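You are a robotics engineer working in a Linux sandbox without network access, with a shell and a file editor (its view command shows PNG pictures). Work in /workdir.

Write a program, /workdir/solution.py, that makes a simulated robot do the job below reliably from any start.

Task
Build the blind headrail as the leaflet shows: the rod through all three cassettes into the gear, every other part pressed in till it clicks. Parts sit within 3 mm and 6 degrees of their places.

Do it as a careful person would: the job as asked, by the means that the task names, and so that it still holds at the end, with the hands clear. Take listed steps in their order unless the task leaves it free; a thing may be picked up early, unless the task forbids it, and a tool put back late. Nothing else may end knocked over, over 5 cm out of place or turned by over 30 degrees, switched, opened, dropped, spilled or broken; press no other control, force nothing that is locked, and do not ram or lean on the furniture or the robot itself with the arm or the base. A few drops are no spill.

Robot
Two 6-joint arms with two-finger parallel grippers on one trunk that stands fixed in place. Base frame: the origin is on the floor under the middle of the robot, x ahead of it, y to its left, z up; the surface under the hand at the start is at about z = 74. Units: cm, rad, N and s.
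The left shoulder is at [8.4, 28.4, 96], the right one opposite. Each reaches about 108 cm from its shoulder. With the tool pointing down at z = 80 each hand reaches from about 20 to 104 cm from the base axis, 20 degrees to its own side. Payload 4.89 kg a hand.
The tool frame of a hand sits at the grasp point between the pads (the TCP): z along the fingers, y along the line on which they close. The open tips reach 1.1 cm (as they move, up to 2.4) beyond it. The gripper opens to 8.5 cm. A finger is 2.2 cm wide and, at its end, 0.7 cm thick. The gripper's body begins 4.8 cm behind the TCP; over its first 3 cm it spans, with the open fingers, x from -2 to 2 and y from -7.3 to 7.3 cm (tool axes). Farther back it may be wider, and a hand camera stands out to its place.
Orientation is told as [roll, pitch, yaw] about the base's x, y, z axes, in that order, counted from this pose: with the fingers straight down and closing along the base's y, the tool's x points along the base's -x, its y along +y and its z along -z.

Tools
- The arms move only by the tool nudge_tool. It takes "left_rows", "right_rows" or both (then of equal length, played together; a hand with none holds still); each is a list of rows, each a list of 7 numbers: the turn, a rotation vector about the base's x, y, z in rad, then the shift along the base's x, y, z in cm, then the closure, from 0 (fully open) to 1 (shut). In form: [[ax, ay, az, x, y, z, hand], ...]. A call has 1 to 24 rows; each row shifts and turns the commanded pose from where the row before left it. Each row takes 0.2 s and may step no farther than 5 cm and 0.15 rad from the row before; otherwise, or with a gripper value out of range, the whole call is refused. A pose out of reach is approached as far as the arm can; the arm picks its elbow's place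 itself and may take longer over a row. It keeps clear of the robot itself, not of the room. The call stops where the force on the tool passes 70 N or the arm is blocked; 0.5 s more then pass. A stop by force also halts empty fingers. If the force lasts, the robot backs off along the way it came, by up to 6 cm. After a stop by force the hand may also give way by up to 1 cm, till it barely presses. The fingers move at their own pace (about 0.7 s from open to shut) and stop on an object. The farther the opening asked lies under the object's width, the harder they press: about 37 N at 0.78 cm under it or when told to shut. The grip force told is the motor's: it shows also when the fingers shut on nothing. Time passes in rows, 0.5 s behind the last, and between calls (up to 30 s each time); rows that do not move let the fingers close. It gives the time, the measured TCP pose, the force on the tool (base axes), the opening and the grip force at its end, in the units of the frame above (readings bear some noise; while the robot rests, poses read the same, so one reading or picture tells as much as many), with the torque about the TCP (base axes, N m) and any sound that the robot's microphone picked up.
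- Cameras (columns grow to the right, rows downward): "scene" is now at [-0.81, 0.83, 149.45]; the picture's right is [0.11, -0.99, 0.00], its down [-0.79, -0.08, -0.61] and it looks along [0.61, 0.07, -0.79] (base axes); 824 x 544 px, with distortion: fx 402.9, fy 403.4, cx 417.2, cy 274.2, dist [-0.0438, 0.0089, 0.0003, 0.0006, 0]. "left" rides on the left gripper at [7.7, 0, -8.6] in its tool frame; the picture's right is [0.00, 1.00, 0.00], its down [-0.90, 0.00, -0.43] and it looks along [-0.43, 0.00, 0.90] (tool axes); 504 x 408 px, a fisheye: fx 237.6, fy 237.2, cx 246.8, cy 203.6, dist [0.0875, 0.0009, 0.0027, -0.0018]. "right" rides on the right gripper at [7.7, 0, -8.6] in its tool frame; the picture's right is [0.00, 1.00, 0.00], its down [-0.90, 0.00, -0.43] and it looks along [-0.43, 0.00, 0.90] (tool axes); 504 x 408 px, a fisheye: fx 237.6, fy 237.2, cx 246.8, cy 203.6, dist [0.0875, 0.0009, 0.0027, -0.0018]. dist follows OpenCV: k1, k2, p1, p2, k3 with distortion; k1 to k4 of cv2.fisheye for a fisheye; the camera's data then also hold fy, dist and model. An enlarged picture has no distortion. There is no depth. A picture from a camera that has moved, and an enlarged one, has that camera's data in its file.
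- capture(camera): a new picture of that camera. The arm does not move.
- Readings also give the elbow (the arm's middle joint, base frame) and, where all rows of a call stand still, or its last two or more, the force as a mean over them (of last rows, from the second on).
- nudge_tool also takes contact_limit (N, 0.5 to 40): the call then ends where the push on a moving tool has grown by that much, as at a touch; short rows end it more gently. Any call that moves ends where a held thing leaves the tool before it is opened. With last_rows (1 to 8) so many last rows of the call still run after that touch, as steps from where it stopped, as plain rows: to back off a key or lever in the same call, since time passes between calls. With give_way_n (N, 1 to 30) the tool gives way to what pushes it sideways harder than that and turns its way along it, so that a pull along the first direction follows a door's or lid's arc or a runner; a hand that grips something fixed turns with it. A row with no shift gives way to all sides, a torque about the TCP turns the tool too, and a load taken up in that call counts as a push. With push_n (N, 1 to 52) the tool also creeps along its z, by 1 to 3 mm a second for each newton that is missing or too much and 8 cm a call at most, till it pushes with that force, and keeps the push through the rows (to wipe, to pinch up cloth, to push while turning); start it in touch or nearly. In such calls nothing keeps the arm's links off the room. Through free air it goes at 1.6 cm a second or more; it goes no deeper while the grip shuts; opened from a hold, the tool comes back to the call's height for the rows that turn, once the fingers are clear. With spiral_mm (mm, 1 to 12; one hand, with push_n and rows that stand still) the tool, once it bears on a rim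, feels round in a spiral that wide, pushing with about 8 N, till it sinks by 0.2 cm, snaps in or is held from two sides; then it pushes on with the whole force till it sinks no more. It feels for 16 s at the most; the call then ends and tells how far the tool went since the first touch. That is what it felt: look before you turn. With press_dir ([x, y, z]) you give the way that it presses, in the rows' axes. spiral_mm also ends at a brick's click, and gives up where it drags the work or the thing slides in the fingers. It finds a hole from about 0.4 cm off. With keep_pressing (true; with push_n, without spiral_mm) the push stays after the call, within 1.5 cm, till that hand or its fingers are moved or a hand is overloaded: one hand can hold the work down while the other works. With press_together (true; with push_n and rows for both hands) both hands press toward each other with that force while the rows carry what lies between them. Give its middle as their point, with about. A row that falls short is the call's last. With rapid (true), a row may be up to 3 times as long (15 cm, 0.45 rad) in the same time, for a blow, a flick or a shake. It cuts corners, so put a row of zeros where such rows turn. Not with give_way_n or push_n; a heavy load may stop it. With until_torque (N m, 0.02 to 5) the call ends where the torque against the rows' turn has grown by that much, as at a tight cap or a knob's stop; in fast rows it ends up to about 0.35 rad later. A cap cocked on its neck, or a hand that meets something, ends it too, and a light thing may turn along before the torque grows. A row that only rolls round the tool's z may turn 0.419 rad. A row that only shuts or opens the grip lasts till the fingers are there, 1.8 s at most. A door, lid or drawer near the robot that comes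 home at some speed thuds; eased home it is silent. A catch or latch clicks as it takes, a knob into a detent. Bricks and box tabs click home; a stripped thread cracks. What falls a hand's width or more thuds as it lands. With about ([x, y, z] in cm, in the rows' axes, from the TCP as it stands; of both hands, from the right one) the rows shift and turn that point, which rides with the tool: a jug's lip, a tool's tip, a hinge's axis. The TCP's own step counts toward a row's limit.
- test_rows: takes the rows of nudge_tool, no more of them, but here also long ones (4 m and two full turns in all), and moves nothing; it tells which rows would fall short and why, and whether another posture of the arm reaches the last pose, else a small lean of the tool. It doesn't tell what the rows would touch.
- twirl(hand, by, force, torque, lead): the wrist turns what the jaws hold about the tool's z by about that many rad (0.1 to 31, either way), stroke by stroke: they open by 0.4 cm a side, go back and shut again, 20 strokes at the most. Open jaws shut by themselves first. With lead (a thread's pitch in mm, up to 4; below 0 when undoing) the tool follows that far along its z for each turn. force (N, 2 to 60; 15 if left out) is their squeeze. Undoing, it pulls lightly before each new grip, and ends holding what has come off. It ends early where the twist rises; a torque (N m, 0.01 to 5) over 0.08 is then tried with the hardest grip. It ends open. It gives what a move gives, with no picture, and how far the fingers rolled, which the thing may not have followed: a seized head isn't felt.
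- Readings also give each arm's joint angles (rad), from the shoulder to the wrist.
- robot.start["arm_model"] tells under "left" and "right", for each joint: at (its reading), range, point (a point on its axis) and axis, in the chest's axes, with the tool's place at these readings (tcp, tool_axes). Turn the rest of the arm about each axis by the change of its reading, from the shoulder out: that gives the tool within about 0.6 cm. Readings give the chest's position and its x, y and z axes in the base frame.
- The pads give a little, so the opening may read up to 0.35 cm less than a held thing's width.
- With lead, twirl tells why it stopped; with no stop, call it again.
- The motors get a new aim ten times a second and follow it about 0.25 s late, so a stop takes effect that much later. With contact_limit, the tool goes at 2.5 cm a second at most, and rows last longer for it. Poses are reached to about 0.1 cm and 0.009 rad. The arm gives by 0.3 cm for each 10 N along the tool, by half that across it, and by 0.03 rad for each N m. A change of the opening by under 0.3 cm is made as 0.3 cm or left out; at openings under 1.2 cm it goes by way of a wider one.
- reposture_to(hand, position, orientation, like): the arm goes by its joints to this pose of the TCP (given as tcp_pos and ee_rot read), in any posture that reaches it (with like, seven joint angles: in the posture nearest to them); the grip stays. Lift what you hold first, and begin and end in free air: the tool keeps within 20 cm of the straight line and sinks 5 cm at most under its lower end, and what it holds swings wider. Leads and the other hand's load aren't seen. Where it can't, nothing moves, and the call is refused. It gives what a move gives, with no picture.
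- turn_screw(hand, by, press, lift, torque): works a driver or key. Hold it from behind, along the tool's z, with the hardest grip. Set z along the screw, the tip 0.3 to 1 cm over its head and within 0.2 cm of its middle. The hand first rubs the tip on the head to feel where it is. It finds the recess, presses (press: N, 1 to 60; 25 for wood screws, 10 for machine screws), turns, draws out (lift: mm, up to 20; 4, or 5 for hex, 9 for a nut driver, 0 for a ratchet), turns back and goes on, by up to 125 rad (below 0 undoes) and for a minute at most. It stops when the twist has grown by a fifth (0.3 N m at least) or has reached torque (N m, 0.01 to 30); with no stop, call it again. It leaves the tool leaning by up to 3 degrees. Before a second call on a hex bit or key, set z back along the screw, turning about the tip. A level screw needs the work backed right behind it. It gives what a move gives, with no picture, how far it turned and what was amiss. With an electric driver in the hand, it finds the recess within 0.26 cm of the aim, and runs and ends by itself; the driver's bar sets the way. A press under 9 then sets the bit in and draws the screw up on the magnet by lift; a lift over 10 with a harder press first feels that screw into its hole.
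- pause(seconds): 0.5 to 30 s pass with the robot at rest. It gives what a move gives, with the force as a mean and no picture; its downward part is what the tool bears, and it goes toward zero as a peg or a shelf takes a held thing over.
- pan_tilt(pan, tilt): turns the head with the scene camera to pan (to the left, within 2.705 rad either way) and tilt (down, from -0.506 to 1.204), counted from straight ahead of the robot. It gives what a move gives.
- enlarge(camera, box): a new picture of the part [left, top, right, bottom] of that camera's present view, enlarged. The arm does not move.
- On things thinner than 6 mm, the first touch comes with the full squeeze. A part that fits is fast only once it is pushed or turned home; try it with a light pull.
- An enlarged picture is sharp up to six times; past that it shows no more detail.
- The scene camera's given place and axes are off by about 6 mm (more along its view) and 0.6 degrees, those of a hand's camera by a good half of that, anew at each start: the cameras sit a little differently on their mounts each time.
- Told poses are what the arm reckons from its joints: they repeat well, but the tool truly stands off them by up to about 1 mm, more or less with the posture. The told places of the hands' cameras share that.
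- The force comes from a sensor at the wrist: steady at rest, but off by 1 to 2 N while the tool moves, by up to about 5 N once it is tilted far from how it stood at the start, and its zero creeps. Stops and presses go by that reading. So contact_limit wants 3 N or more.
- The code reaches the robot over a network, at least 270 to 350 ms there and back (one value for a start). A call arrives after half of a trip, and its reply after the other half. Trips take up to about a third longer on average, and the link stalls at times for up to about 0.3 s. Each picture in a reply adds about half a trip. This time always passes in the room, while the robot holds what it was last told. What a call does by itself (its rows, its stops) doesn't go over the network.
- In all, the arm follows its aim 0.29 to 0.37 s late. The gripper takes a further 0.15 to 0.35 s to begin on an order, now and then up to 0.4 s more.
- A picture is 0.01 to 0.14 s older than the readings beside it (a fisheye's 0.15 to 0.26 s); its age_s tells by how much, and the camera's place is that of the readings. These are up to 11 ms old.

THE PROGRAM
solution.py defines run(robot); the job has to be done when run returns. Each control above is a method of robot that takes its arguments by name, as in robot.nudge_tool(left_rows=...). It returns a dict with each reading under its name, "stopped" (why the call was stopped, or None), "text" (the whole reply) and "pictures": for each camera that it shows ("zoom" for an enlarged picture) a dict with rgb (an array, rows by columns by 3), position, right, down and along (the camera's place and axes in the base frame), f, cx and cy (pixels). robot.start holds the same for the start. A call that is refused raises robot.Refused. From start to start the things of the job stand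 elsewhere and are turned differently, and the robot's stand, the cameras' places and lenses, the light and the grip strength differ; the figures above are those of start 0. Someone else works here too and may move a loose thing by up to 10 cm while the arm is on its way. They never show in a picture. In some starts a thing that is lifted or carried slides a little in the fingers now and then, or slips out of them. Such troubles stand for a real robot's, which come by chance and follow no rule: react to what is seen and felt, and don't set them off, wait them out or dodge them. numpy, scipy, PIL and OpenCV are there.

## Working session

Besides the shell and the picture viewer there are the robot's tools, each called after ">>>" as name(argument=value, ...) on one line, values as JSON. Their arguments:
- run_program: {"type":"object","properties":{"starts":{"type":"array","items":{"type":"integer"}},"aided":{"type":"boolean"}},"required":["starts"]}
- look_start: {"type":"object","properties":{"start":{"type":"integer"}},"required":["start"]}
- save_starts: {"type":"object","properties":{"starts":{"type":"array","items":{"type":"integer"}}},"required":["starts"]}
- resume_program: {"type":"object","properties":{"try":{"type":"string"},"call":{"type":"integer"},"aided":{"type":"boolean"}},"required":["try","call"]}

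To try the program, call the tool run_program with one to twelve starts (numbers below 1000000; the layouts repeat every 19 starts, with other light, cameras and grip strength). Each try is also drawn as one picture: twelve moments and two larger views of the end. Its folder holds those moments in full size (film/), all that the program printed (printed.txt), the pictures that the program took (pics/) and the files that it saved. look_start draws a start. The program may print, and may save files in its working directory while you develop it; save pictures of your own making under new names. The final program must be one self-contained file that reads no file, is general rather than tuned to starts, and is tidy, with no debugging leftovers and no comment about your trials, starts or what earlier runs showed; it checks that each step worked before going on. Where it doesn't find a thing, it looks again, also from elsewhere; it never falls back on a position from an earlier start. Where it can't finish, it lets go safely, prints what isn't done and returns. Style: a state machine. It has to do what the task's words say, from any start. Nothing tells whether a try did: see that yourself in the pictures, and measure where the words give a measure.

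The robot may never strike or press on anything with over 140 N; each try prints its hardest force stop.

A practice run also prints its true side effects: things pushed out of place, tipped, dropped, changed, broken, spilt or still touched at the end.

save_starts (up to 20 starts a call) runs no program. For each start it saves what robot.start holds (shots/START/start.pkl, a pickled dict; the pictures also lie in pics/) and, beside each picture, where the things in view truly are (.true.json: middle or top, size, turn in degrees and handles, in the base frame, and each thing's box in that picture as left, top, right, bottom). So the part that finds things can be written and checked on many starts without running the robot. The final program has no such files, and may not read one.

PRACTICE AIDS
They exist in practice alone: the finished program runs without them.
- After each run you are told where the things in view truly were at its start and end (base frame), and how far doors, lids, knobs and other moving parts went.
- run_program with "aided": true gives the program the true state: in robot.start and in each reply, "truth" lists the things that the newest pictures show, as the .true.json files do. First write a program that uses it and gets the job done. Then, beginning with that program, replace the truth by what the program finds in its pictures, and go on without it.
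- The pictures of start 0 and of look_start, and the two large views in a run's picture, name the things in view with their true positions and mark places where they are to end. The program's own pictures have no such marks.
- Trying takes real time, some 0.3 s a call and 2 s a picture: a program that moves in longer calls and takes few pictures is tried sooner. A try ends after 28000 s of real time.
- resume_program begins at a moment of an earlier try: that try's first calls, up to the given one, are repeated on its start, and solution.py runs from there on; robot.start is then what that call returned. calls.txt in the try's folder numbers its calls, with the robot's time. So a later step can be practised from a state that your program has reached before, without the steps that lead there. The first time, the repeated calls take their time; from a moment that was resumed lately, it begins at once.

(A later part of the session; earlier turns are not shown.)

>>> run_program(starts=[5], aided=true)

```text
start 5: the program ran to its end; ended at 4 s after 7 calls; force stops 0; side effects: none; picture: runs/002_start5/film.png
truly, at the start (base frame, cm): drive rod middle [50.8, -5.0, 76.3], turned -90.0 degrees; winder gear middle [78.7, 6.9, 76.0], turned -163.0 degrees; cord cassette middle [69.0, -13.0, 76.3], turned 108.0 degrees; cord cassette middle [64.5, -29.2, 76.3], turned 44.0 degrees; cord cassette middle [77.8, -43.2, 76.0], turned 113.0 degrees; end plug middle [42.0, -24.4, 75.4], turned -180.0 degrees; mounting clip middle [69.3, 10.2, 75.7], turned 163.0 degrees; mounting clip middle [45.6, -2.9, 75.7], turned -63.0 degrees; headrail channel middle [61.3, -2.0, 76.6], turned -90.0 degrees; headrail work board middle [60.3, -8.0, 75.0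], turned -90.0 degrees
truly, at the end (base frame, cm): drive rod middle [50.8, -5.0, 76.3], turned -90.0 degrees; winder gear middle [78.7, 6.9, 76.0], turned -163.0 degrees; cord cassette middle [69.0, -13.0, 76.3], turned 108.0 degrees; cord cassette middle [64.5, -29.2, 76.3], turned 44.0 degrees; cord cassette middle [77.8, -43.2, 76.0], turned 113.0 degrees; end plug middle [42.0, -24.4, 75.4], turned -180.0 degrees; mounting clip middle [69.3, 10.2, 75.7], turned 163.0 degrees; mounting clip middle [45.6, -2.9, 75.7], turned -63.0 degrees; headrail channel middle [61.3, -2.0, 76.6], turned -90.0 degrees; headrail work board middle [60.3, -8.0, 75.0], turned -90.0 degrees
[{'name': 'drive rod', 'centre': [50.8, -5.0, 76.3], 'size': [33.2, 0.5, 0.5], 'yaw': -90.0, 'tilt': 0, 'foot_top_z': [76.1, 76.6]}, {'name': 'winder gear', 'centre': [78.7, 6.9, 76.0], 'size': [3.5, 3.4, 4.6], 'yaw': -163.0, 'tilt': 90, 'foot_top_z': [74.0, 78.0]}, {'name': 'cord cassette', 'centre': [69.0, -13.0, 76.3], 'size': [5.2, 2.8, 4.2], 'yaw': 108.0, 'tilt': 90, 'foot_top_z': [74.9, 77.7]}, {'name': 'cord cassette', 'centre': [64.5, -29.2, 76.3], 'size': [5.2, 2.8, 4.2], 'yaw': 44.0, 'tilt': 90, 'foot_top_z': [74.9, 77.7]}, {'name': 'cord cassette', 'centre': [77.8, -43.2, 76.0], 'size': [5.2, 2.8, 4.2], 'yaw': 113.0, 'tilt': 102, 'foot_top_z': [74.0, 78.0]}, {'name': 'end plug', 'centre': [42.0, -24.4, 75.4], 'size': [1.8, 2.8, 4.4], 'yaw': -180.0, 'tilt': 101, 'foot_top_z': [74.0, 76.7]}, {'name': 'mounting clip', 'centre': [69.3, 10.2, 75.7], 'size': [2.0, 4.0, 1.6], 'yaw': 163.0, 'tilt': 0, 'foot_top_z': [74.9, 76.5]}, {'name': 'mounting clip', 'centre': [45.6, -2.9, 75.7], 'size': [2.0, 4.0, 1.6], 'yaw': -63.0, 'tilt': 0, 'foot_top_z': [74.9, 76.5]}, {'name': 'headrail channel',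 'centre': [61.3, -2.0, 76.6], 'size': [36.0, 3.4, 3.4], 'yaw': -90.0, 'tilt': 0, 'foot_top_z': [74.9, 78.3]}, {'name': 'headrail work board', 'centre': [60.3, -8.0, 75.0], 'size': [86.0, 32.0, 2.1], 'yaw': -90.0, 'tilt': 0, 'foot_top_z': [74.0, 76.1]}]
3.67 times; it has an f, cx and cy of its own
{'position': array([ -0.72,  -1.77, 149.76]), 'right': array([-0.2197, -0.9756,  0.    ]), 'down': array([-0.7473,  0.1683, -0.6428]), 'along': array([ 0.6271, -0.1412, -0.766 ]), 'f': 1567.7, 'cx': 607.0, 'cy': 759.9, 'age_s': 0.112, 'rgb': (543, 824, 3)}
dict_keys(['stopped', 'text', '3.67 times; it has an f, cx and cy of its own', 'truth', 'pictures'])
```

```bash
cd /workdir; ls -R runs/002_start5; cat runs/002_start5/calls.txt
```

```text
runs/002_start5:
calls.txt
film
film.png
pics
printed.txt
solution.py

runs/002_start5/film:
00_0s.png
01_0s.png
02_0s.png
03_0s.png
04_0s.png
05_0s.png
06_4s.png
07_4s.png
08_4s.png
09_4s.png
10_4s.png
11_4s.png

runs/002_start5/pics:
000_left.json
000_left.png
000_right.json
000_right.png
000_scene.json
000_scene.png
001_zoom.json
001_zoom.png
002_zoom.json
002_zoom.png
003_zoom.json
003_zoom.png
004_zoom.json
004_zoom.png
005_zoom.json
005_zoom.png
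006_zoom.json
006_zoom.png
007_zoom.json
007_zoom.png
1 0.2 s enlarge
2 0.7 s enlarge
3 1.2 s enlarge
4 1.7 s enlarge
5 2.3 s enlarge
6 2.8 s enlarge
7 3.3 s enlarge
```

View /workdir/runs/002_start5/pics/001_zoom.png

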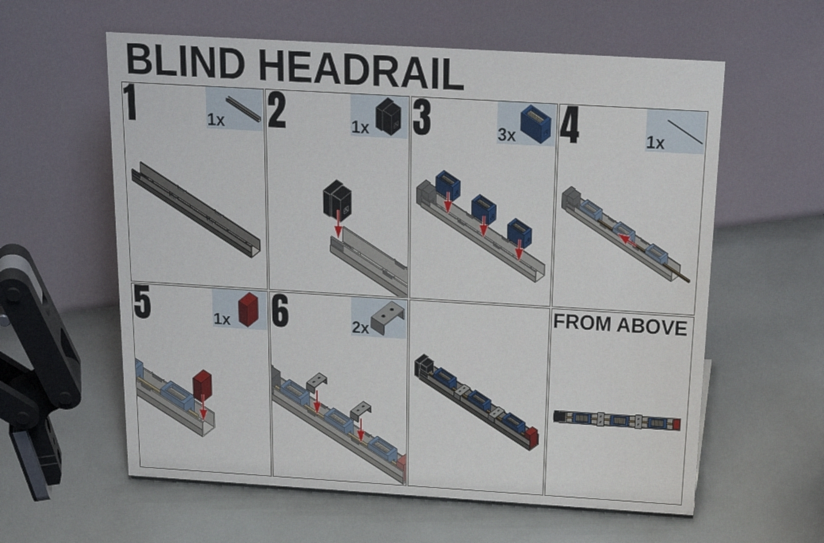

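```bash
cd /workdir; cat > mont.py <<'E'
import sys
from PIL import Image
def mont(paths,out,cols=2,scale=1.0):
    ims=[Image.open(p).convert('RGB') for p in paths]
    if scale!=1: ims=[i.resize((int(i.width*scale),int(i.height*scale)),Image.LANCZOS) for i in ims]
    w=max(i.width for i in ims);h=max(i.height for i in ims)
    rows=(len(ims)+cols-1)//cols
    M=Image.new('RGB',(w*cols,h*rows))
    for k,i in enumerate(ims): M.paste(i,((k%cols)*w,(k//cols)*h))
    M.save(out)
if __name__=='__main__':
    mont(sys.argv[4:],sys.argv[1],int(sys.argv[2]),float(sys.argv[3]))
E
python3 mont.py /tmp/a.png 2 1 runs/002_start5/pics/00[2-7]_zoom.png
```

```text
(no output)
```

View /tmp/a.png

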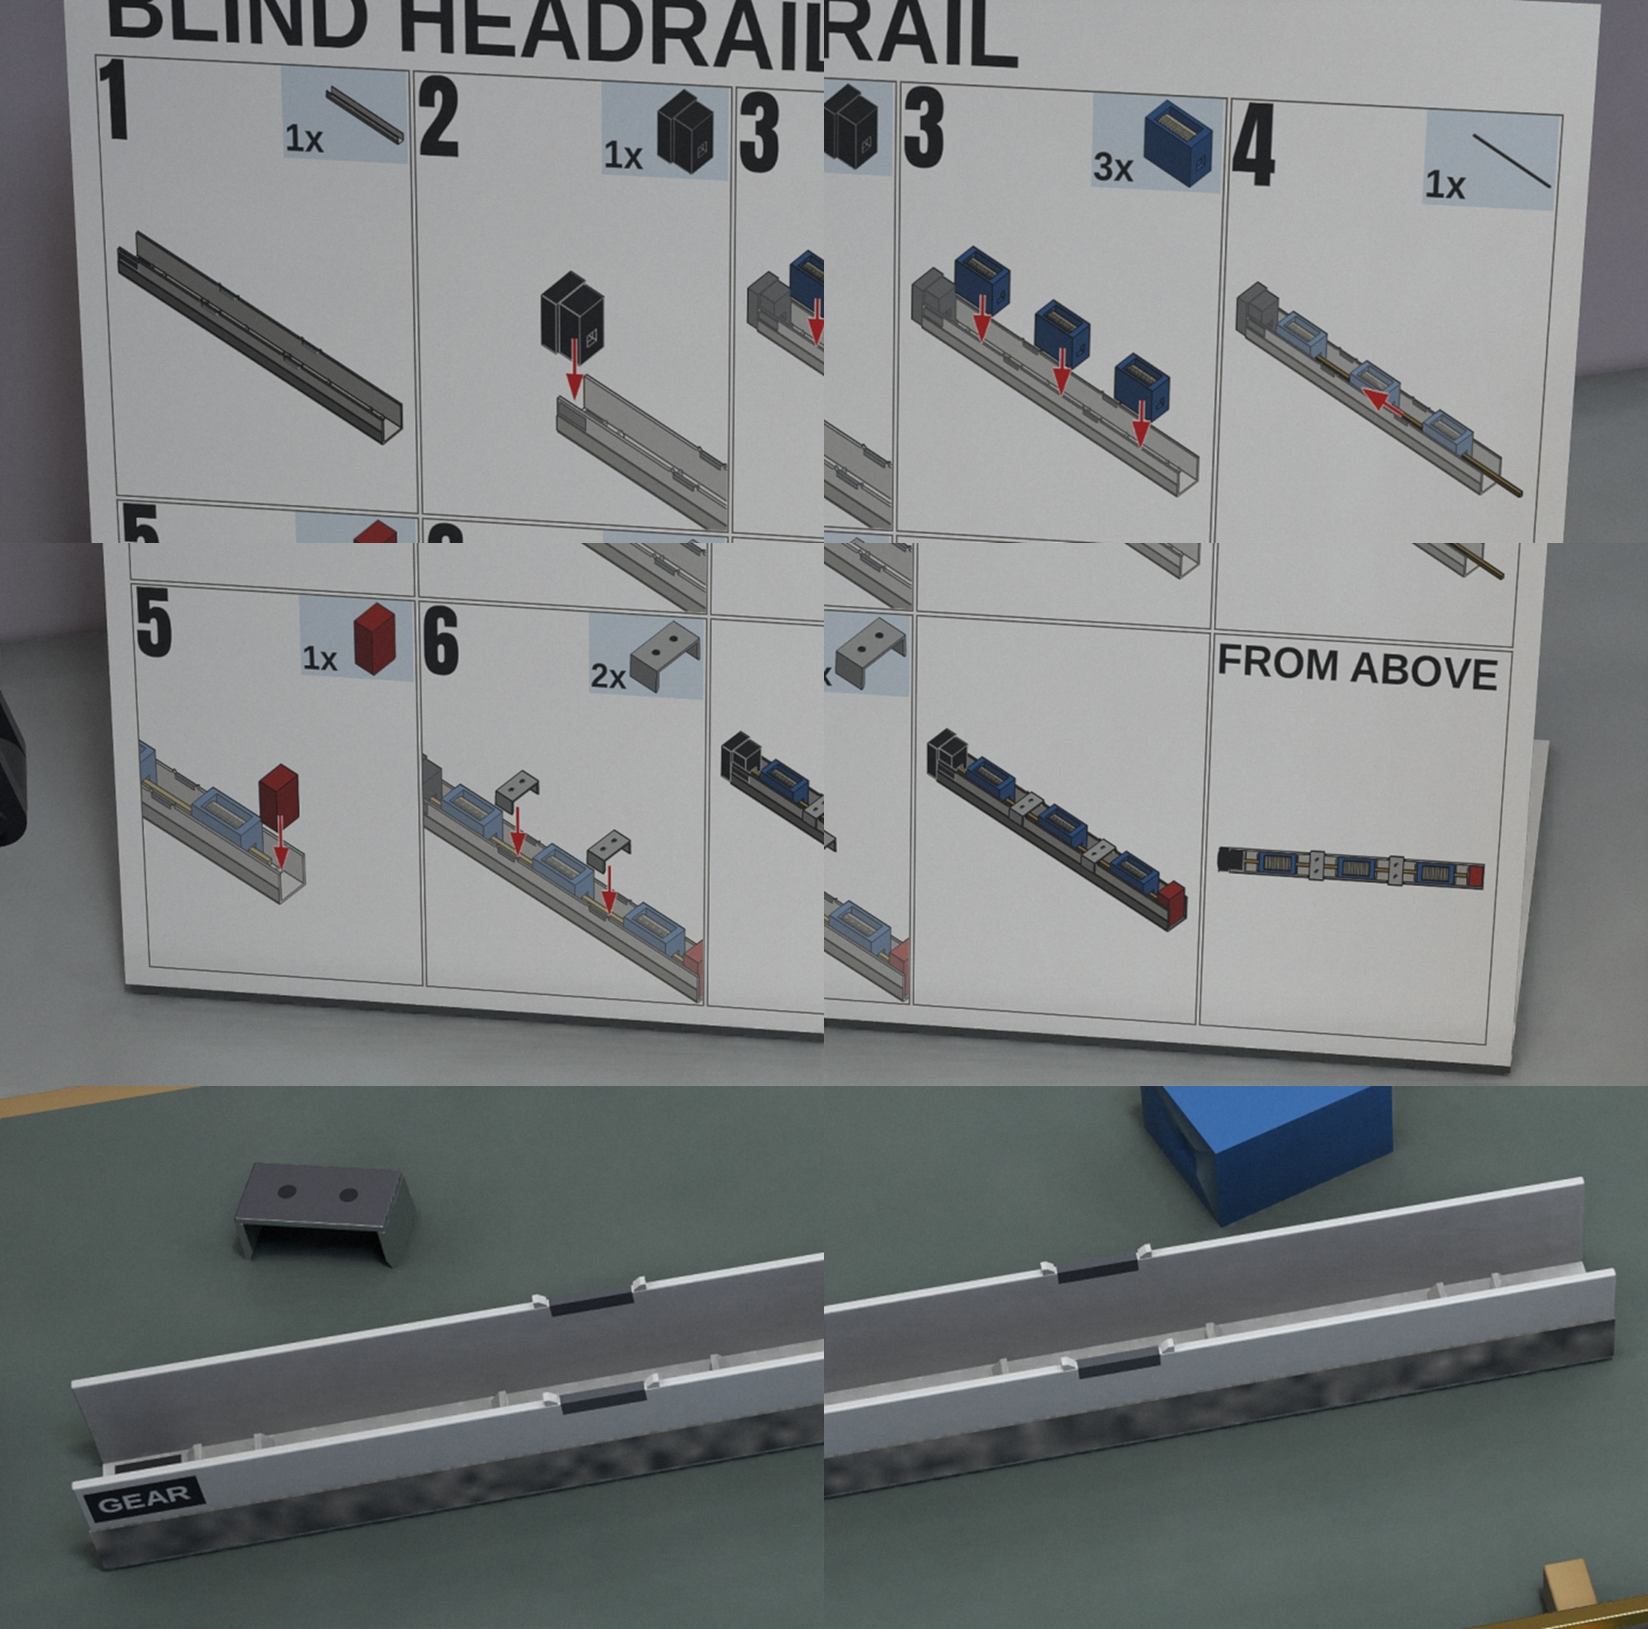

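```bash
cd /workdir; cat > solution.py <<'E'
import numpy as np, json, cv2, pickle
from scipy.spatial.transform import Rotation as Rot
R0=np.diag([-1.,1,-1])
def project(p,P):
    d=np.asarray(P,float)-p['position']
    x,y,z=d@p['right'],d@p['down'],d@p['along']
    if p.get('model')=='fisheye':
        r=np.hypot(x,y);th=np.arctan2(r,z);k=p['dist']
        t=th*(1+k[0]*th**2+k[1]*th**4+k[2]*th**6+k[3]*th**8)
        return np.array([p['cx']+p['f']*t*x/r,p['cy']+p['fy']*t*y/r])
    return np.array([p['cx']+p['f']*x/z,p['cy']+p['f']*y/z])
class A:
    def __init__(s,robot):
        s.r=robot;s.last=robot.start
    def pose(s,h):
        return np.array(s.last[h+'_tcp_pos']),Rot.from_euler('xyz',s.last[h+'_ee_rot']).as_matrix()@R0
    def go(s,h,p,R,g=0):
        p0,Ra=s.pose(h)
        rv=Rot.from_matrix(R@Ra.T).as_rotvec();d=np.array(p)-p0
        n=int(max(np.linalg.norm(d)/4.5,np.linalg.norm(rv)/0.14))+1
        rows=[[*(rv/n),*(d/n),g]]*n
        while rows:
            s.last=s.r.nudge_tool(**{h+'_rows':[list(map(float,x)) for x in rows[:24]]});rows=rows[24:]
        print(h,p,s.last['stopped'],s.last[h+'_tcp_pos'],s.last[h+'_ee_rot'],list(s.last['pictures']))
    def zoom(s,h,P,half):
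        pic=s.last['pictures'].get(h) or s.r.capture(camera=h)['pictures'][h]
        u=project(pic,P)
        b=[int(u[0]-half*1.235),int(u[1]-half),int(u[0]+half*1.235),int(u[1]+half)]
        r=s.r.enlarge(camera=h,box=b);print(r['text'],{k:(v if k!='rgb' else v.shape) for k,v in r['pictures']['zoom'].items()})
def run(robot):
    a=A(robot)
    T=robot.start['truth']
    ch=[t for t in T if t['name']=='headrail channel'][0]['centre']
    a.go('right',[50,-45,105],R0)
    a.go('left',[ch[0]+7.7,ch[1]+14,86],R0)
    print(a.last['text'])
    a.zoom('left',[ch[0],ch[1]+14,76],60)
    for dy in (7,0,-7,-14):
        a.go('left',[ch[0]+7.7,ch[1]+dy,86],R0)
        a.zoom('left',[ch[0],ch[1]+dy,76],60)
    g=[t for t in T if t['name']=='winder gear'][0]['centre']
    for yaw in (0,1.57,-1.57):
        R=Rot.from_euler('z',yaw).as_matrix()
        a.go('left',np.array(g)+R@[-4,0,8],R@R0)
        a.zoom('left',g,50)
    a.go('left',[50,45,105],R0)
    for t in T:
        if t['name'] in('cord cassette','end plug'):
            g=t['centre']
            a.go('right',np.array(g)+[-4,0,8],R0)
            a.zoom('right',g,50)
E
```

```text
(no output)
```

>>> run_program(starts=[1], aided=true)

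```text
start 1: the program ran to its end; ended at 46 s after 38 calls; force stops 0; side effects: none; picture: runs/003_start1/film.png
truly, at the start (base frame, cm): drive rod middle [45.8, 5.0, 76.3], turned -90.0 degrees; winder gear middle [50.3, 41.7, 76.5], turned 94.0 degrees; cord cassette middle [43.3, -33.8, 76.3], turned -97.0 degrees; cord cassette middle [56.8, -27.4, 76.3], turned 68.0 degrees; cord cassette middle [67.8, -4.0, 76.3], turned 11.0 degrees; end plug middle [83.7, -27.4, 74.9], turned 13.0 degrees; mounting clip middle [69.9, 5.6, 75.2], turned -87.0 degrees; mounting clip middle [42.6, 23.3, 75.7], turned 14.0 degrees; headrail channel middle [56.3, 8.0, 76.6], turned -90.0 degrees; headrail work board middle [55.3, 2.0, 75.0], turned -90.0 degrees
truly, at the end (base frame, cm): drive rod middle [45.8, 5.0, 76.3], turned -90.0 degrees; winder gear middle [50.3, 41.7, 76.5], turned 94.0 degrees; cord cassette middle [43.3, -33.8, 76.3], turned -97.0 degrees; cord cassette middle [56.8, -27.4, 76.3], turned 68.0 degrees; cord cassette middle [67.8, -4.0, 76.3], turned 11.0 degrees; end plug middle [83.7, -27.4, 74.9], turned 13.0 degrees; mounting clip middle [69.9, 5.6, 75.2], turned -87.0 degrees; mounting clip middle [42.6, 23.3, 75.7], turned 14.0 degrees; headrail leaflet middle [92.9, -1.1, 87.3], turned -91.0 degrees; headrail work board middle [55.3, 2.0, 75.0], turned -90.0 degrees; headrail channel middle [56.3, 8.0, 76.6], turned -90.0 degrees
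 3.000e-04, -9.008e-01]), 'f': 915.0, 'cx': 251.1, 'cy': 86.3, 'age_s': 0.212, 'rgb': (504, 504, 3)}
left [50.29681469 37.70000127 84.5       ] None [50.39, 37.67, 84.51] [-0.003, 0.0, 1.569] []
3.88 times; it has an f, cx and cy of its own {'position': array([50.36, 29.86, 93.1 ]), 'right': array([-1.    ,  0.0046, -0.004 ]), 'down': array([0.0025, 0.9031, 0.4295]), 'along': array([ 0.0056,  0.4295, -0.9031]), 'f': 921.8, 'cx': 244.5, 'cy': 81.2, 'age_s': 0.23, 'rgb': (504, 504, 3)}
left [50.29681469 45.69999873 84.5       ] None [50.36, 45.74, 84.5] [0.0, -0.003, -1.569] []
3.88 times; it has an f, cx and cy of its own {'position': array([50.34, 53.65, 93.08]), 'right': array([1.0e+00, 1.5e-03, 7.0e-04]), 'down': array([ 0.0011, -0.9015,  0.4326]), 'along': array([ 0.0012, -0.4326, -0.9015]), 'f': 921.8, 'cx': 257.1, 'cy': 81.2, 'age_s': 0.214, 'rgb': (504, 504, 3)}
left [50, 45, 105] None [49.99, 45.07, 104.95] [0.004, 0.004, -0.002] []
right [ 39.3 -33.8  84.3] None [39.35, -33.76, 84.28] [-0.002, 0.0, 0.0] []
3.85 times; it has an f, cx and cy of its own {'position': array([ 31.66, -33.77,  92.8 ]), 'right': array([ 1.8e-03,  1.0e+00, -1.0e-04]), 'down': array([ 0.9025, -0.0016,  0.4305]), 'along': array([ 4.305e-01, -9.000e-04, -9.025e-01]), 'f': 915.0, 'cx': 255.2, 'cy': 86.3, 'age_s': 0.211, 'rgb': (504, 504, 3)}
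right [ 52.8 -27.4  84.3] None [52.78, -27.38, 84.26] [0.0, 0.002, 0.0] []
3.85 times; it has an f, cx and cy of its own {'position': array([ 45.11, -27.38,  92.78]), 'right': array([ 8.e-04,  1.e+00, -1.e-04]), 'down': array([ 9.026e-01, -8.000e-04,  4.306e-01]), 'along': array([ 4.306e-01, -5.000e-04, -9.026e-01]), 'f': 915.0, 'cx': 255.2, 'cy': 86.3, 'age_s': 0.2, 'rgb': (504, 504, 3)}
right [63.8 -4.  84.3] None [63.76, -4.02, 84.34] [-0.002, 0.002, 0.0] []
3.89 times; it has an f, cx and cy of its own {'position': array([56.11, -3.98, 92.87]), 'right': array([ 1.3e-03,  1.0e+00, -2.0e-04]), 'down': array([ 0.9026, -0.0011,  0.4305]), 'along': array([ 4.305e-01, -8.000e-04, -9.026e-01]), 'f': 923.5, 'cx': 253.0, 'cy': 89.2, 'age_s': 0.207, 'rgb': (504, 504, 3)}
right [ 79.7 -27.4  82.9] None [79.76, -27.45, 82.86] [0.005, -0.004, 0.002] []
3.85 times; it has an f, cx and cy of its own {'position': array([ 71.99, -27.4 ,  91.32]), 'right': array([1.0e-04, 1.0e+00, 2.8e-03]), 'down': array([ 0.8999, -0.0013,  0.436 ]), 'along': array([ 0.436 ,  0.0025, -0.8999]), 'f': 915.9, 'cx': 255.1, 'cy': 90.6, 'age_s': 0.194, 'rgb': (504, 504, 3)}
```

```bash
cd /workdir; ls runs/003_start1/pics/*.png; head -c 2500 runs/003_start1/printed.txt; python3 mont.py /tmp/a.png 3 1 runs/003_start1/pics/*_zoom.png
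```

```text
runs/003_start1/pics/000_left.png
runs/003_start1/pics/000_right.png
runs/003_start1/pics/000_scene.png
runs/003_start1/pics/003_left.png
runs/003_start1/pics/004_zoom.png
runs/003_start1/pics/007_left.png
runs/003_start1/pics/008_zoom.png
runs/003_start1/pics/010_left.png
runs/003_start1/pics/011_zoom.png
runs/003_start1/pics/013_left.png
runs/003_start1/pics/015_zoom.png
runs/003_start1/pics/017_left.png
runs/003_start1/pics/018_zoom.png
runs/003_start1/pics/021_left.png
runs/003_start1/pics/022_zoom.png
runs/003_start1/pics/024_left.png
runs/003_start1/pics/025_zoom.png
runs/003_start1/pics/029_left.png
runs/003_start1/pics/030_zoom.png
runs/003_start1/pics/034_right.png
runs/003_start1/pics/035_zoom.png
runs/003_start1/pics/037_right.png
runs/003_start1/pics/038_zoom.png
runs/003_start1/pics/041_right.png
runs/003_start1/pics/042_zoom.png
runs/003_start1/pics/044_right.png
runs/003_start1/pics/045_zoom.png
right [50, -45, 105] None [49.96, -44.97, 105.01] [0.003, -0.002, 0.0] []
left [64.0, 22.0, 86] None [64.06, 22.03, 85.97] [-0.002, 0.002, -0.002] []
time: 3.8
left_tcp_pos: [64.06, 22.03, 85.97]
left_ee_rot: [-0.002, 0.002, -0.002]
left_wrist_force: [0.4, -1.0, 0.1]
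left_ft_torque: [0.14, 0.05, 0.01]
left_grip_width: 8.53
left_grasp_force: 0.1
left_joint angles: [0.11, 0.459, 0.0, 1.766, 2.225, 1.569, 0.11]
left_elbow: [24.71, 39.2, 134.12]
right_tcp_pos: [50.01, -44.94, 104.99]
right_ee_rot: [0.0, 0.0, 0.0]
right_wrist_force: [1.1, -0.2, 0.5]
right_ft_torque: [0.03, 0.17, 0.01]
right_grip_width: 8.53
right_grasp_force: 0.0
right_joint angles: [-0.375, -0.145, 0.0, 1.944, 1.798, 1.571, -0.375]
right_elbow: [0.51, -39.09, 138.1]
left joints allow a turn about the tool's z of: [3.142, -2.793]
chest position: [0.02, 0.01, 96.01]
chest axes: [[1.0, 0.0, -0.0001], [0.0, 1.0, 0.0], [0.0001, 0.0, 1.0]]
head pan, tilt: [0.019, 0.885]
2.90 times; it has an f, cx and cy of its own {'position': array([56.16, 22.05, 94.6 ]), 'right': array([ 2.9e-03,  1.0e+00, -8.0e-04]), 'down': array([ 0.9022, -0.0023,  0.4312]), 'along': array([ 0.4312, -0.0021, -0.9022]), 'f': 690.1, 'cx': 254.6, 'cy': 604.7, 'age_s': 0.206, 'rgb': (504, 504, 3)}
left [64.0, 15.0, 86] None [63.93, 14.94, 85.98] [0.002, 0.0, -0.002] []
2.89 times; it has an f, cx and cy of its own {'position': array([56.07, 15.01, 94.59]), 'right': array([ 3.1e-03,  1.0e+00, -9.0e-04]), 'down': array([ 0.9022, -0.0024,  0.4313]), 'along': array([ 0.4313, -0.0022, -0.9022]), 'f': 687.2, 'cx': 252.9, 'cy': 595.7, 'age_s': 0.226, 'rgb': (504, 504, 3)}
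left [64.0, 8.0, 86] None [64.06, 7.99, 86.04] [0.005, 0.0, 0.005] []
2.90 times; it has an f, cx and cy of its own {'position': array([56.22,  7.92, 94.65]), 'right': array([-0.0059,  1.    ,  0.0026]), 'down': array([0.9025, 0.0041, 0.4308]), 'along': array([ 0.4308,  0.0049, -0.9025]), 'f': 690.1, 'cx': 251.1, 'cy': 604.5, 'age_s': 0.21, 'rgb': (504, 504, 3)}
left [64.0, 1.0, 86] None [63.93, 1.01, 85.95] [-0.006, 0.0, 0.0] []
2.91 times; it has an f, cx and cy of its own {'position': array([56.06,  1.11, 94.59]), 'right': array([ 0.0017,  1.    , -0.0069]), 'down': array([0.9027, 0.0014, 0.4304]), 'along': array([ 0.4303, -0.007 , -0.9026]), 'f': 692.0, 'cx': 251.1, 'cy': 598.1, 'age_s': 0.223, 'rgb': (504, 504, 3)}
left [64.0, -6.0, 86] None [64.11, -5.97, 85.99] [0.005, 0.002, 0.0] []
2.90 times; it has an f, cx and cy of its own {'position': array([56.2 , -6.01, 
```

View /tmp/a.png

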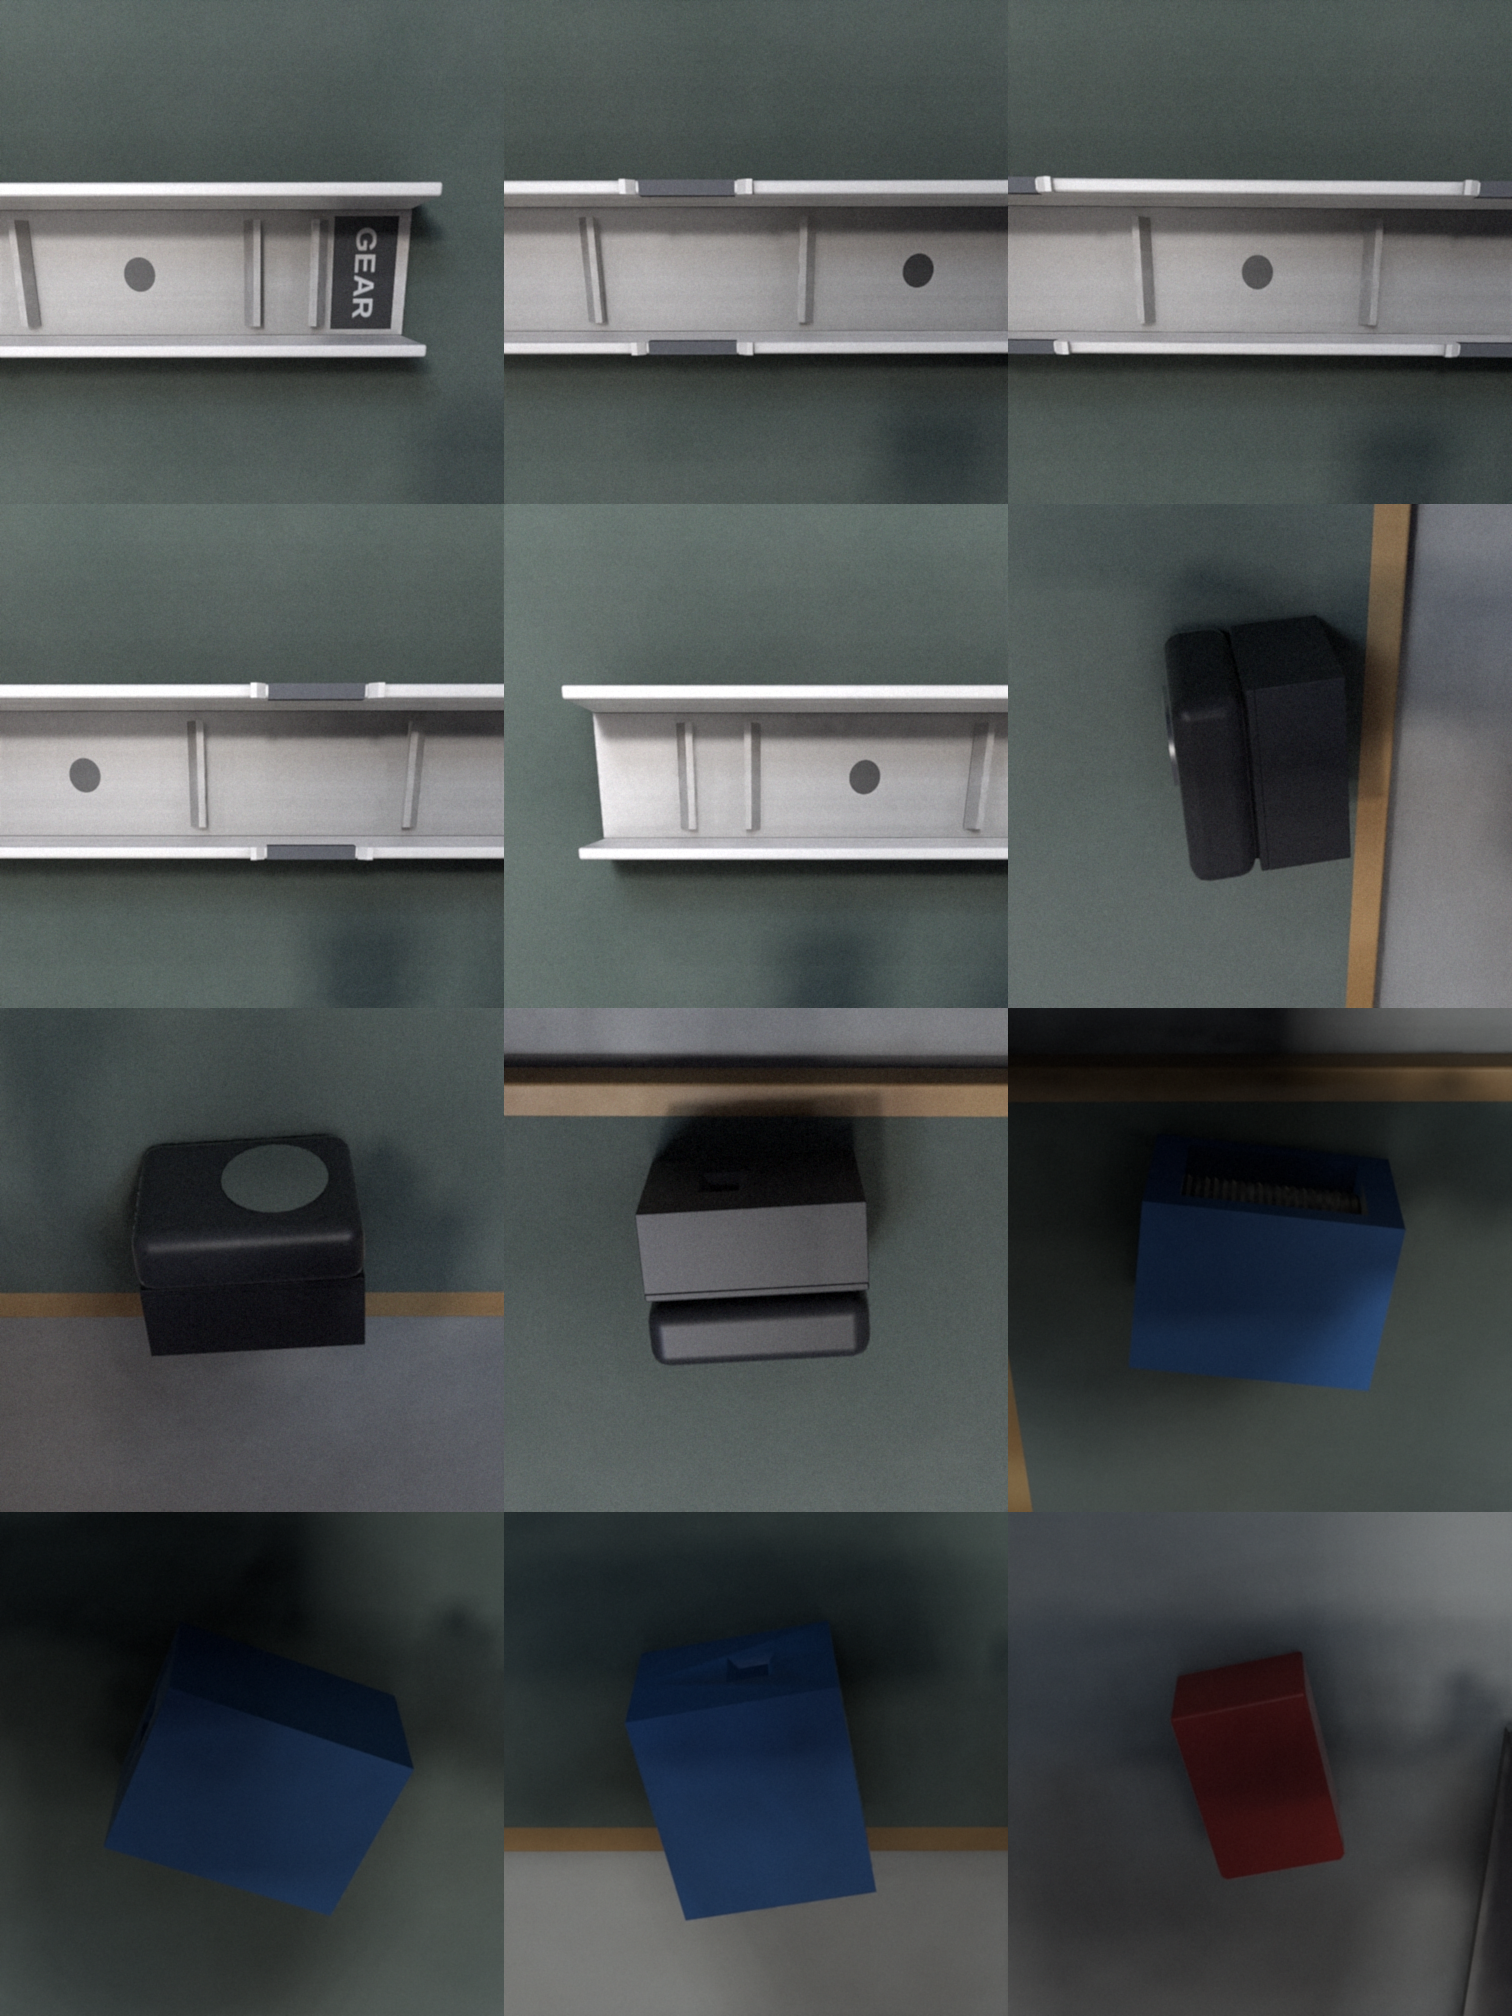

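View /workdir/runs/003_start1/film.png

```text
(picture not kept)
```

```bash
cd /workdir; python3 mont.py /tmp/a.png 3 1 runs/003_start1/pics/0{03,10,21,24,29,34}_{left,right}.png 2>/dev/null || python3 mont.py /tmp/a.png 3 1 runs/003_start1/pics/0{03,10,21,24,29}_left.png runs/003_start1/pics/034_right.png; cat runs/003_start1/calls.txt | head -20
```

```text
1 1.9 s nudge_tool
2 3.8 s nudge_tool
3 4.2 s capture
4 4.7 s enlarge
5 6.2 s nudge_tool
6 6.5 s capture
7 7.0 s enlarge
8 8.6 s nudge_tool
9 8.9 s capture
10 9.5 s enlarge
11 11.1 s nudge_tool
12 11.4 s capture
13 12.0 s enlarge
14 13.6 s nudge_tool
15 14.0 s capture
16 14.5 s enlarge
17 18.1 s nudge_tool
18 18.5 s capture
19 18.9 s enlarge
20 22.5 s nudge_tool
```

View /tmp/a.png

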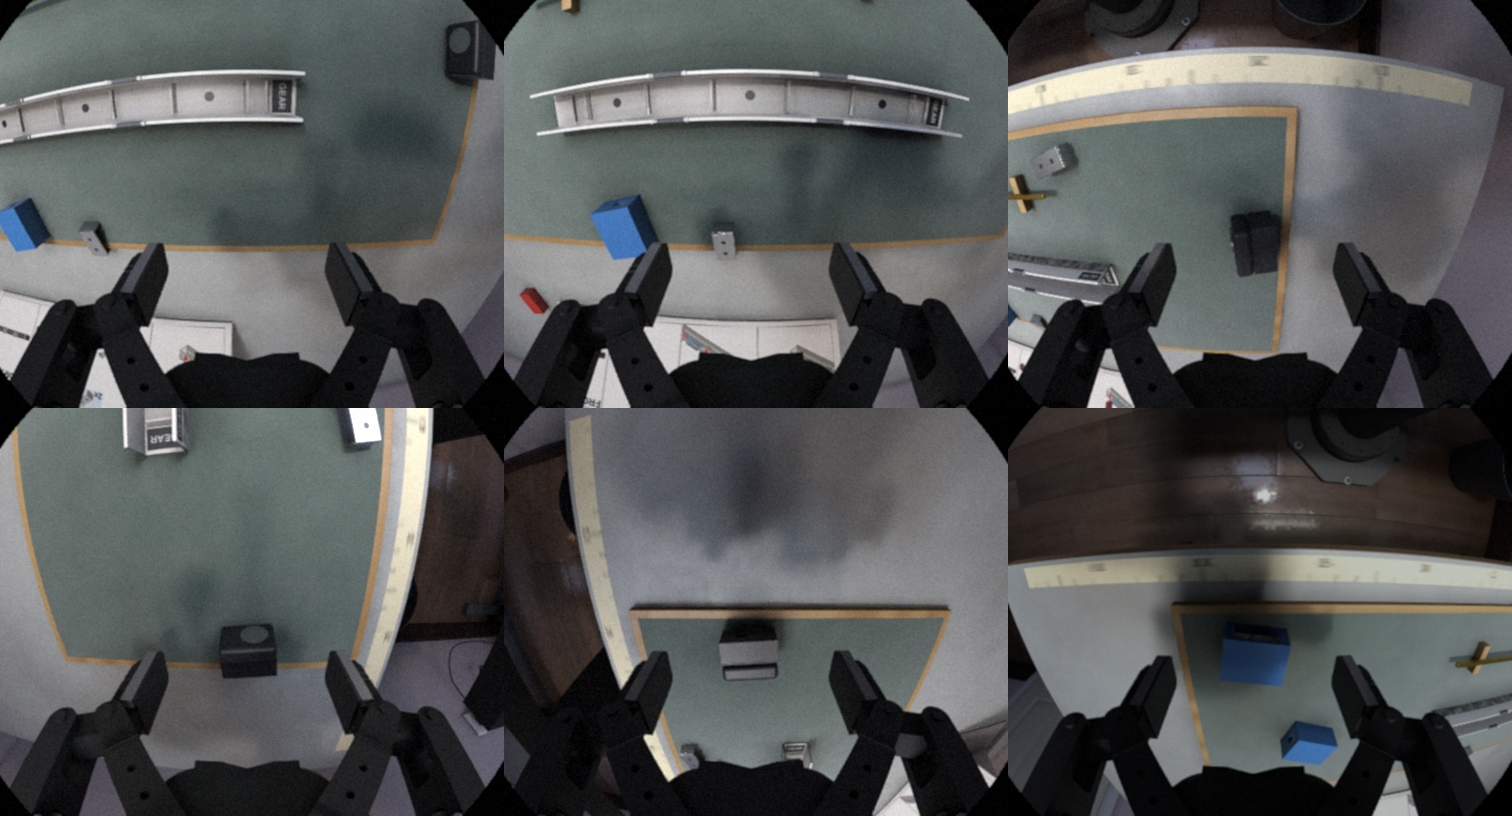

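```bash
cd /workdir; mkdir -p exp; cat > exp/base0.py <<'E'
import numpy as np, json, cv2, pickle
from scipy.spatial.transform import Rotation as Rot
np.set_printoptions(precision=3,suppress=True,linewidth=160)
R0=np.diag([-1.,1,-1])
def rz(a): return Rot.from_euler('z',a,degrees=True).as_matrix()
def ry(a): return Rot.from_euler('y',a,degrees=True).as_matrix()
def rx(a): return Rot.from_euler('x',a,degrees=True).as_matrix()
def project(p,P):
    d=np.asarray(P,float)-p['position']
    x,y,z=d@p['right'],d@p['down'],d@p['along']
    if p.get('model')=='fisheye':
        r=np.hypot(x,y);th=np.arctan2(r,z);k=p['dist']
        t=th*(1+k[0]*th**2+k[1]*th**4+k[2]*th**6+k[3]*th**8)
        return np.array([p['cx']+p['f']*t*x/r,p['cy']+p['fy']*t*y/r])
    return np.array([p['cx']+p['f']*x/z,p['cy']+p['f']*y/z])
class A:
    def __init__(s,robot):
        s.r=robot;s.last=robot.start;s.cmd={h:s.pose(h) for h in('left','right')};s.pics={h:robot.start['pictures'][h] for h in robot.start['pictures']};s.g={'left':0,'right':0};s.log=[]
    def pose(s,h):
        return np.array(s.last[h+'_tcp_pos']),Rot.from_euler('xyz',s.last[h+'_ee_rot']).as_matrix()@R0
    def err(s,h,tag=''):
        p,R=s.pose(h);c,Rc=s.cmd[h]
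        print(tag,h,'p',p,'dp',p-c,'dr',Rot.from_matrix(R@Rc.T).as_rotvec(),'F',s.last[h+'_wrist_force'],'T',s.last[h+'_ft_torque'],'w',s.last[h+'_grip_width'],s.last[h+'_grasp_force'],s.last['stopped'],[l for l in s.last['text'].split('\n') if not l.startswith(('left','right','time','chest','head'))])
    def go(s,h,p,R=None,g=None,step=4.5,tail=0,tag='go',**kw):
        p0,Ra=s.cmd[h]
        if R is None:R=Ra
        if g is not None:s.g[h]=g
        rv=Rot.from_matrix(R@Ra.T).as_rotvec();d=np.array(p)-p0
        n=int(max(np.linalg.norm(d)/step,np.linalg.norm(rv)/0.14))+1
        rows=[[*(rv/n),*(d/n),s.g[h]]]*n+[[0]*6+[s.g[h]]]*tail
        while rows:
            s.last=s.r.nudge_tool(**{h+'_rows':[list(map(float,x)) for x in rows[:24]]},**kw);rows=rows[24:]
            if s.last['stopped']: break
        s.cmd[h]=(np.array(p,float),R)
        s.err(h,tag)
        if s.last['stopped'] or 'push_n' in kw or 'give_way_n' in kw: s.cmd[h]=s.pose(h)
    def pause(s,h,t=0.5):
        s.last=s.r.pause(seconds=t);s.err(h,'pause')
    def cap(s,h):
        s.pics[h]=s.r.capture(camera=h)['pictures'][h];return s.pics[h]
    def zoom(s,h,P,half,tag=''):
        pic=dict(s.pics[h])
        if h!='scene':
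            p,R=s.pose(h);pic['position']=p+R@[7.7,0,-8.6];pic['right']=R@[0,1,0];pic['down']=R@[-.9026,0,-.4305];pic['along']=R@[-.4305,0,.9026]
        u=project(pic,P);k=1.5 if h=='scene' else 1
        b=[int(u[0]-half*k),int(u[1]-half),int(u[0]+half*k),int(u[1]+half)]
        r=s.r.enlarge(camera=h,box=b);z=r['pictures']['zoom']
        s.log.append(dict(tag=tag,cam=h,pic=z,pose=None if h=='scene' else s.pose(h),cmd=None if h=='scene' else s.cmd[h],box=b,truth=r.get('truth')))
        print('zoom',tag,r['text'][:10],z['position'],z['along'],z['f'],z['cx'],z['cy'])
        return z
    def save(s): pickle.dump(s.log,open('log.pkl','wb'))
E
cat exp/base0.py > solution.py; cat >> solution.py <<'E'
def run(robot):
    a=A(robot)
    T=robot.start['truth']
    a.go('right',[50,-45,105],R0)
    for k in range(2): a.pause('right')
    a.go('left',[55,5,100],rz(90)@R0)
    for k in range(3): a.pause('left')
    a.zoom('scene',[55,2,108],80)
    for d in ([.05,0,0],[.05,0,0],[0,.03,0],[0,0,.1],[2,0,0],[0,3,0]):
        a.go('left',a.cmd['left'][0]+d);a.pause('left')
    for d in ([2,0,0],[0,3,0],[0,0,-4]):
        a.go('left',a.cmd['left'][0]+d,tail=3);a.pause('left')
    a.go('left',[55,5,110],rz(90)@R0,tail=2)
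    a.go('right',[55,-25,108],rx(70)@rz(-90)@R0,tail=2)
    a.cap('right')
    a.zoom('right',[55,5,116],110)
    a.go('left',[55,5,110],rz(0)@R0,tail=2)
    a.zoom('right',[53,5,116],110)
    a.zoom('right',[55,5,112],45)
    a.go('left',[55,5,110],rz(90)@R0,g=1,tail=5)
    a.zoom('right',[55,5,112],45)
    a.cap('left')
    a.go('left',[55,5,110],rz(90)@R0,g=.67,tail=5)
    a.zoom('right',[55,5,112],45)
    a.go('left',[55,5,110],rz(90)@R0,g=.35,tail=5)
    a.zoom('right',[55,5,112],45)
    a.save()
E
```

```text
(no output)
```

>>> run_program(starts=[1])

```text
start 1: the program crashed; ended at 0 s after 0 calls; force stops 0; side effects: none; picture: runs/004_start1/film.png
truly, at the start (base frame, cm): drive rod middle [45.8, 5.0, 76.3], turned -90.0 degrees; winder gear middle [50.3, 41.7, 76.5], turned 94.0 degrees; cord cassette middle [43.3, -33.8, 76.3], turned -97.0 degrees; cord cassette middle [56.8, -27.4, 76.3], turned 68.0 degrees; cord cassette middle [67.8, -4.0, 76.3], turned 11.0 degrees; end plug middle [83.7, -27.4, 74.9], turned 13.0 degrees; mounting clip middle [69.9, 5.6, 75.2], turned -87.0 degrees; mounting clip middle [42.6, 23.3, 75.7], turned 14.0 degrees; headrail channel middle [56.3, 8.0, 76.6], turned -90.0 degrees; headrail work board middle [55.3, 2.0, 75.0], turned -90.0 degrees
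truly, at the end (base frame, cm): drive rod middle [45.8, 5.0, 76.3], turned -90.0 degrees; winder gear middle [50.3, 41.7, 76.5], turned 94.0 degrees; cord cassette middle [43.3, -33.8, 76.3], turned -97.0 degrees; cord cassette middle [56.8, -27.4, 76.3], turned 68.0 degrees; cord cassette middle [67.8, -4.0, 76.3], turned 11.0 degrees; end plug middle [83.7, -27.4, 74.9], turned 13.0 degrees; mounting clip middle [69.9, 5.6, 75.2], turned -87.0 degrees; mounting clip middle [42.6, 23.3, 75.7], turned 14.0 degrees; headrail channel middle [56.3, 8.0, 76.6], turned -90.0 degrees; headrail work board middle [55.3, 2.0, 75.0], turned -90.0 degrees
Traceback (most recent call last):
  File "solution.py", line 54, in run
    T=robot.start['truth']
      ~~~~~~~~~~~^^^^^^^^^
KeyError: 'truth'
```

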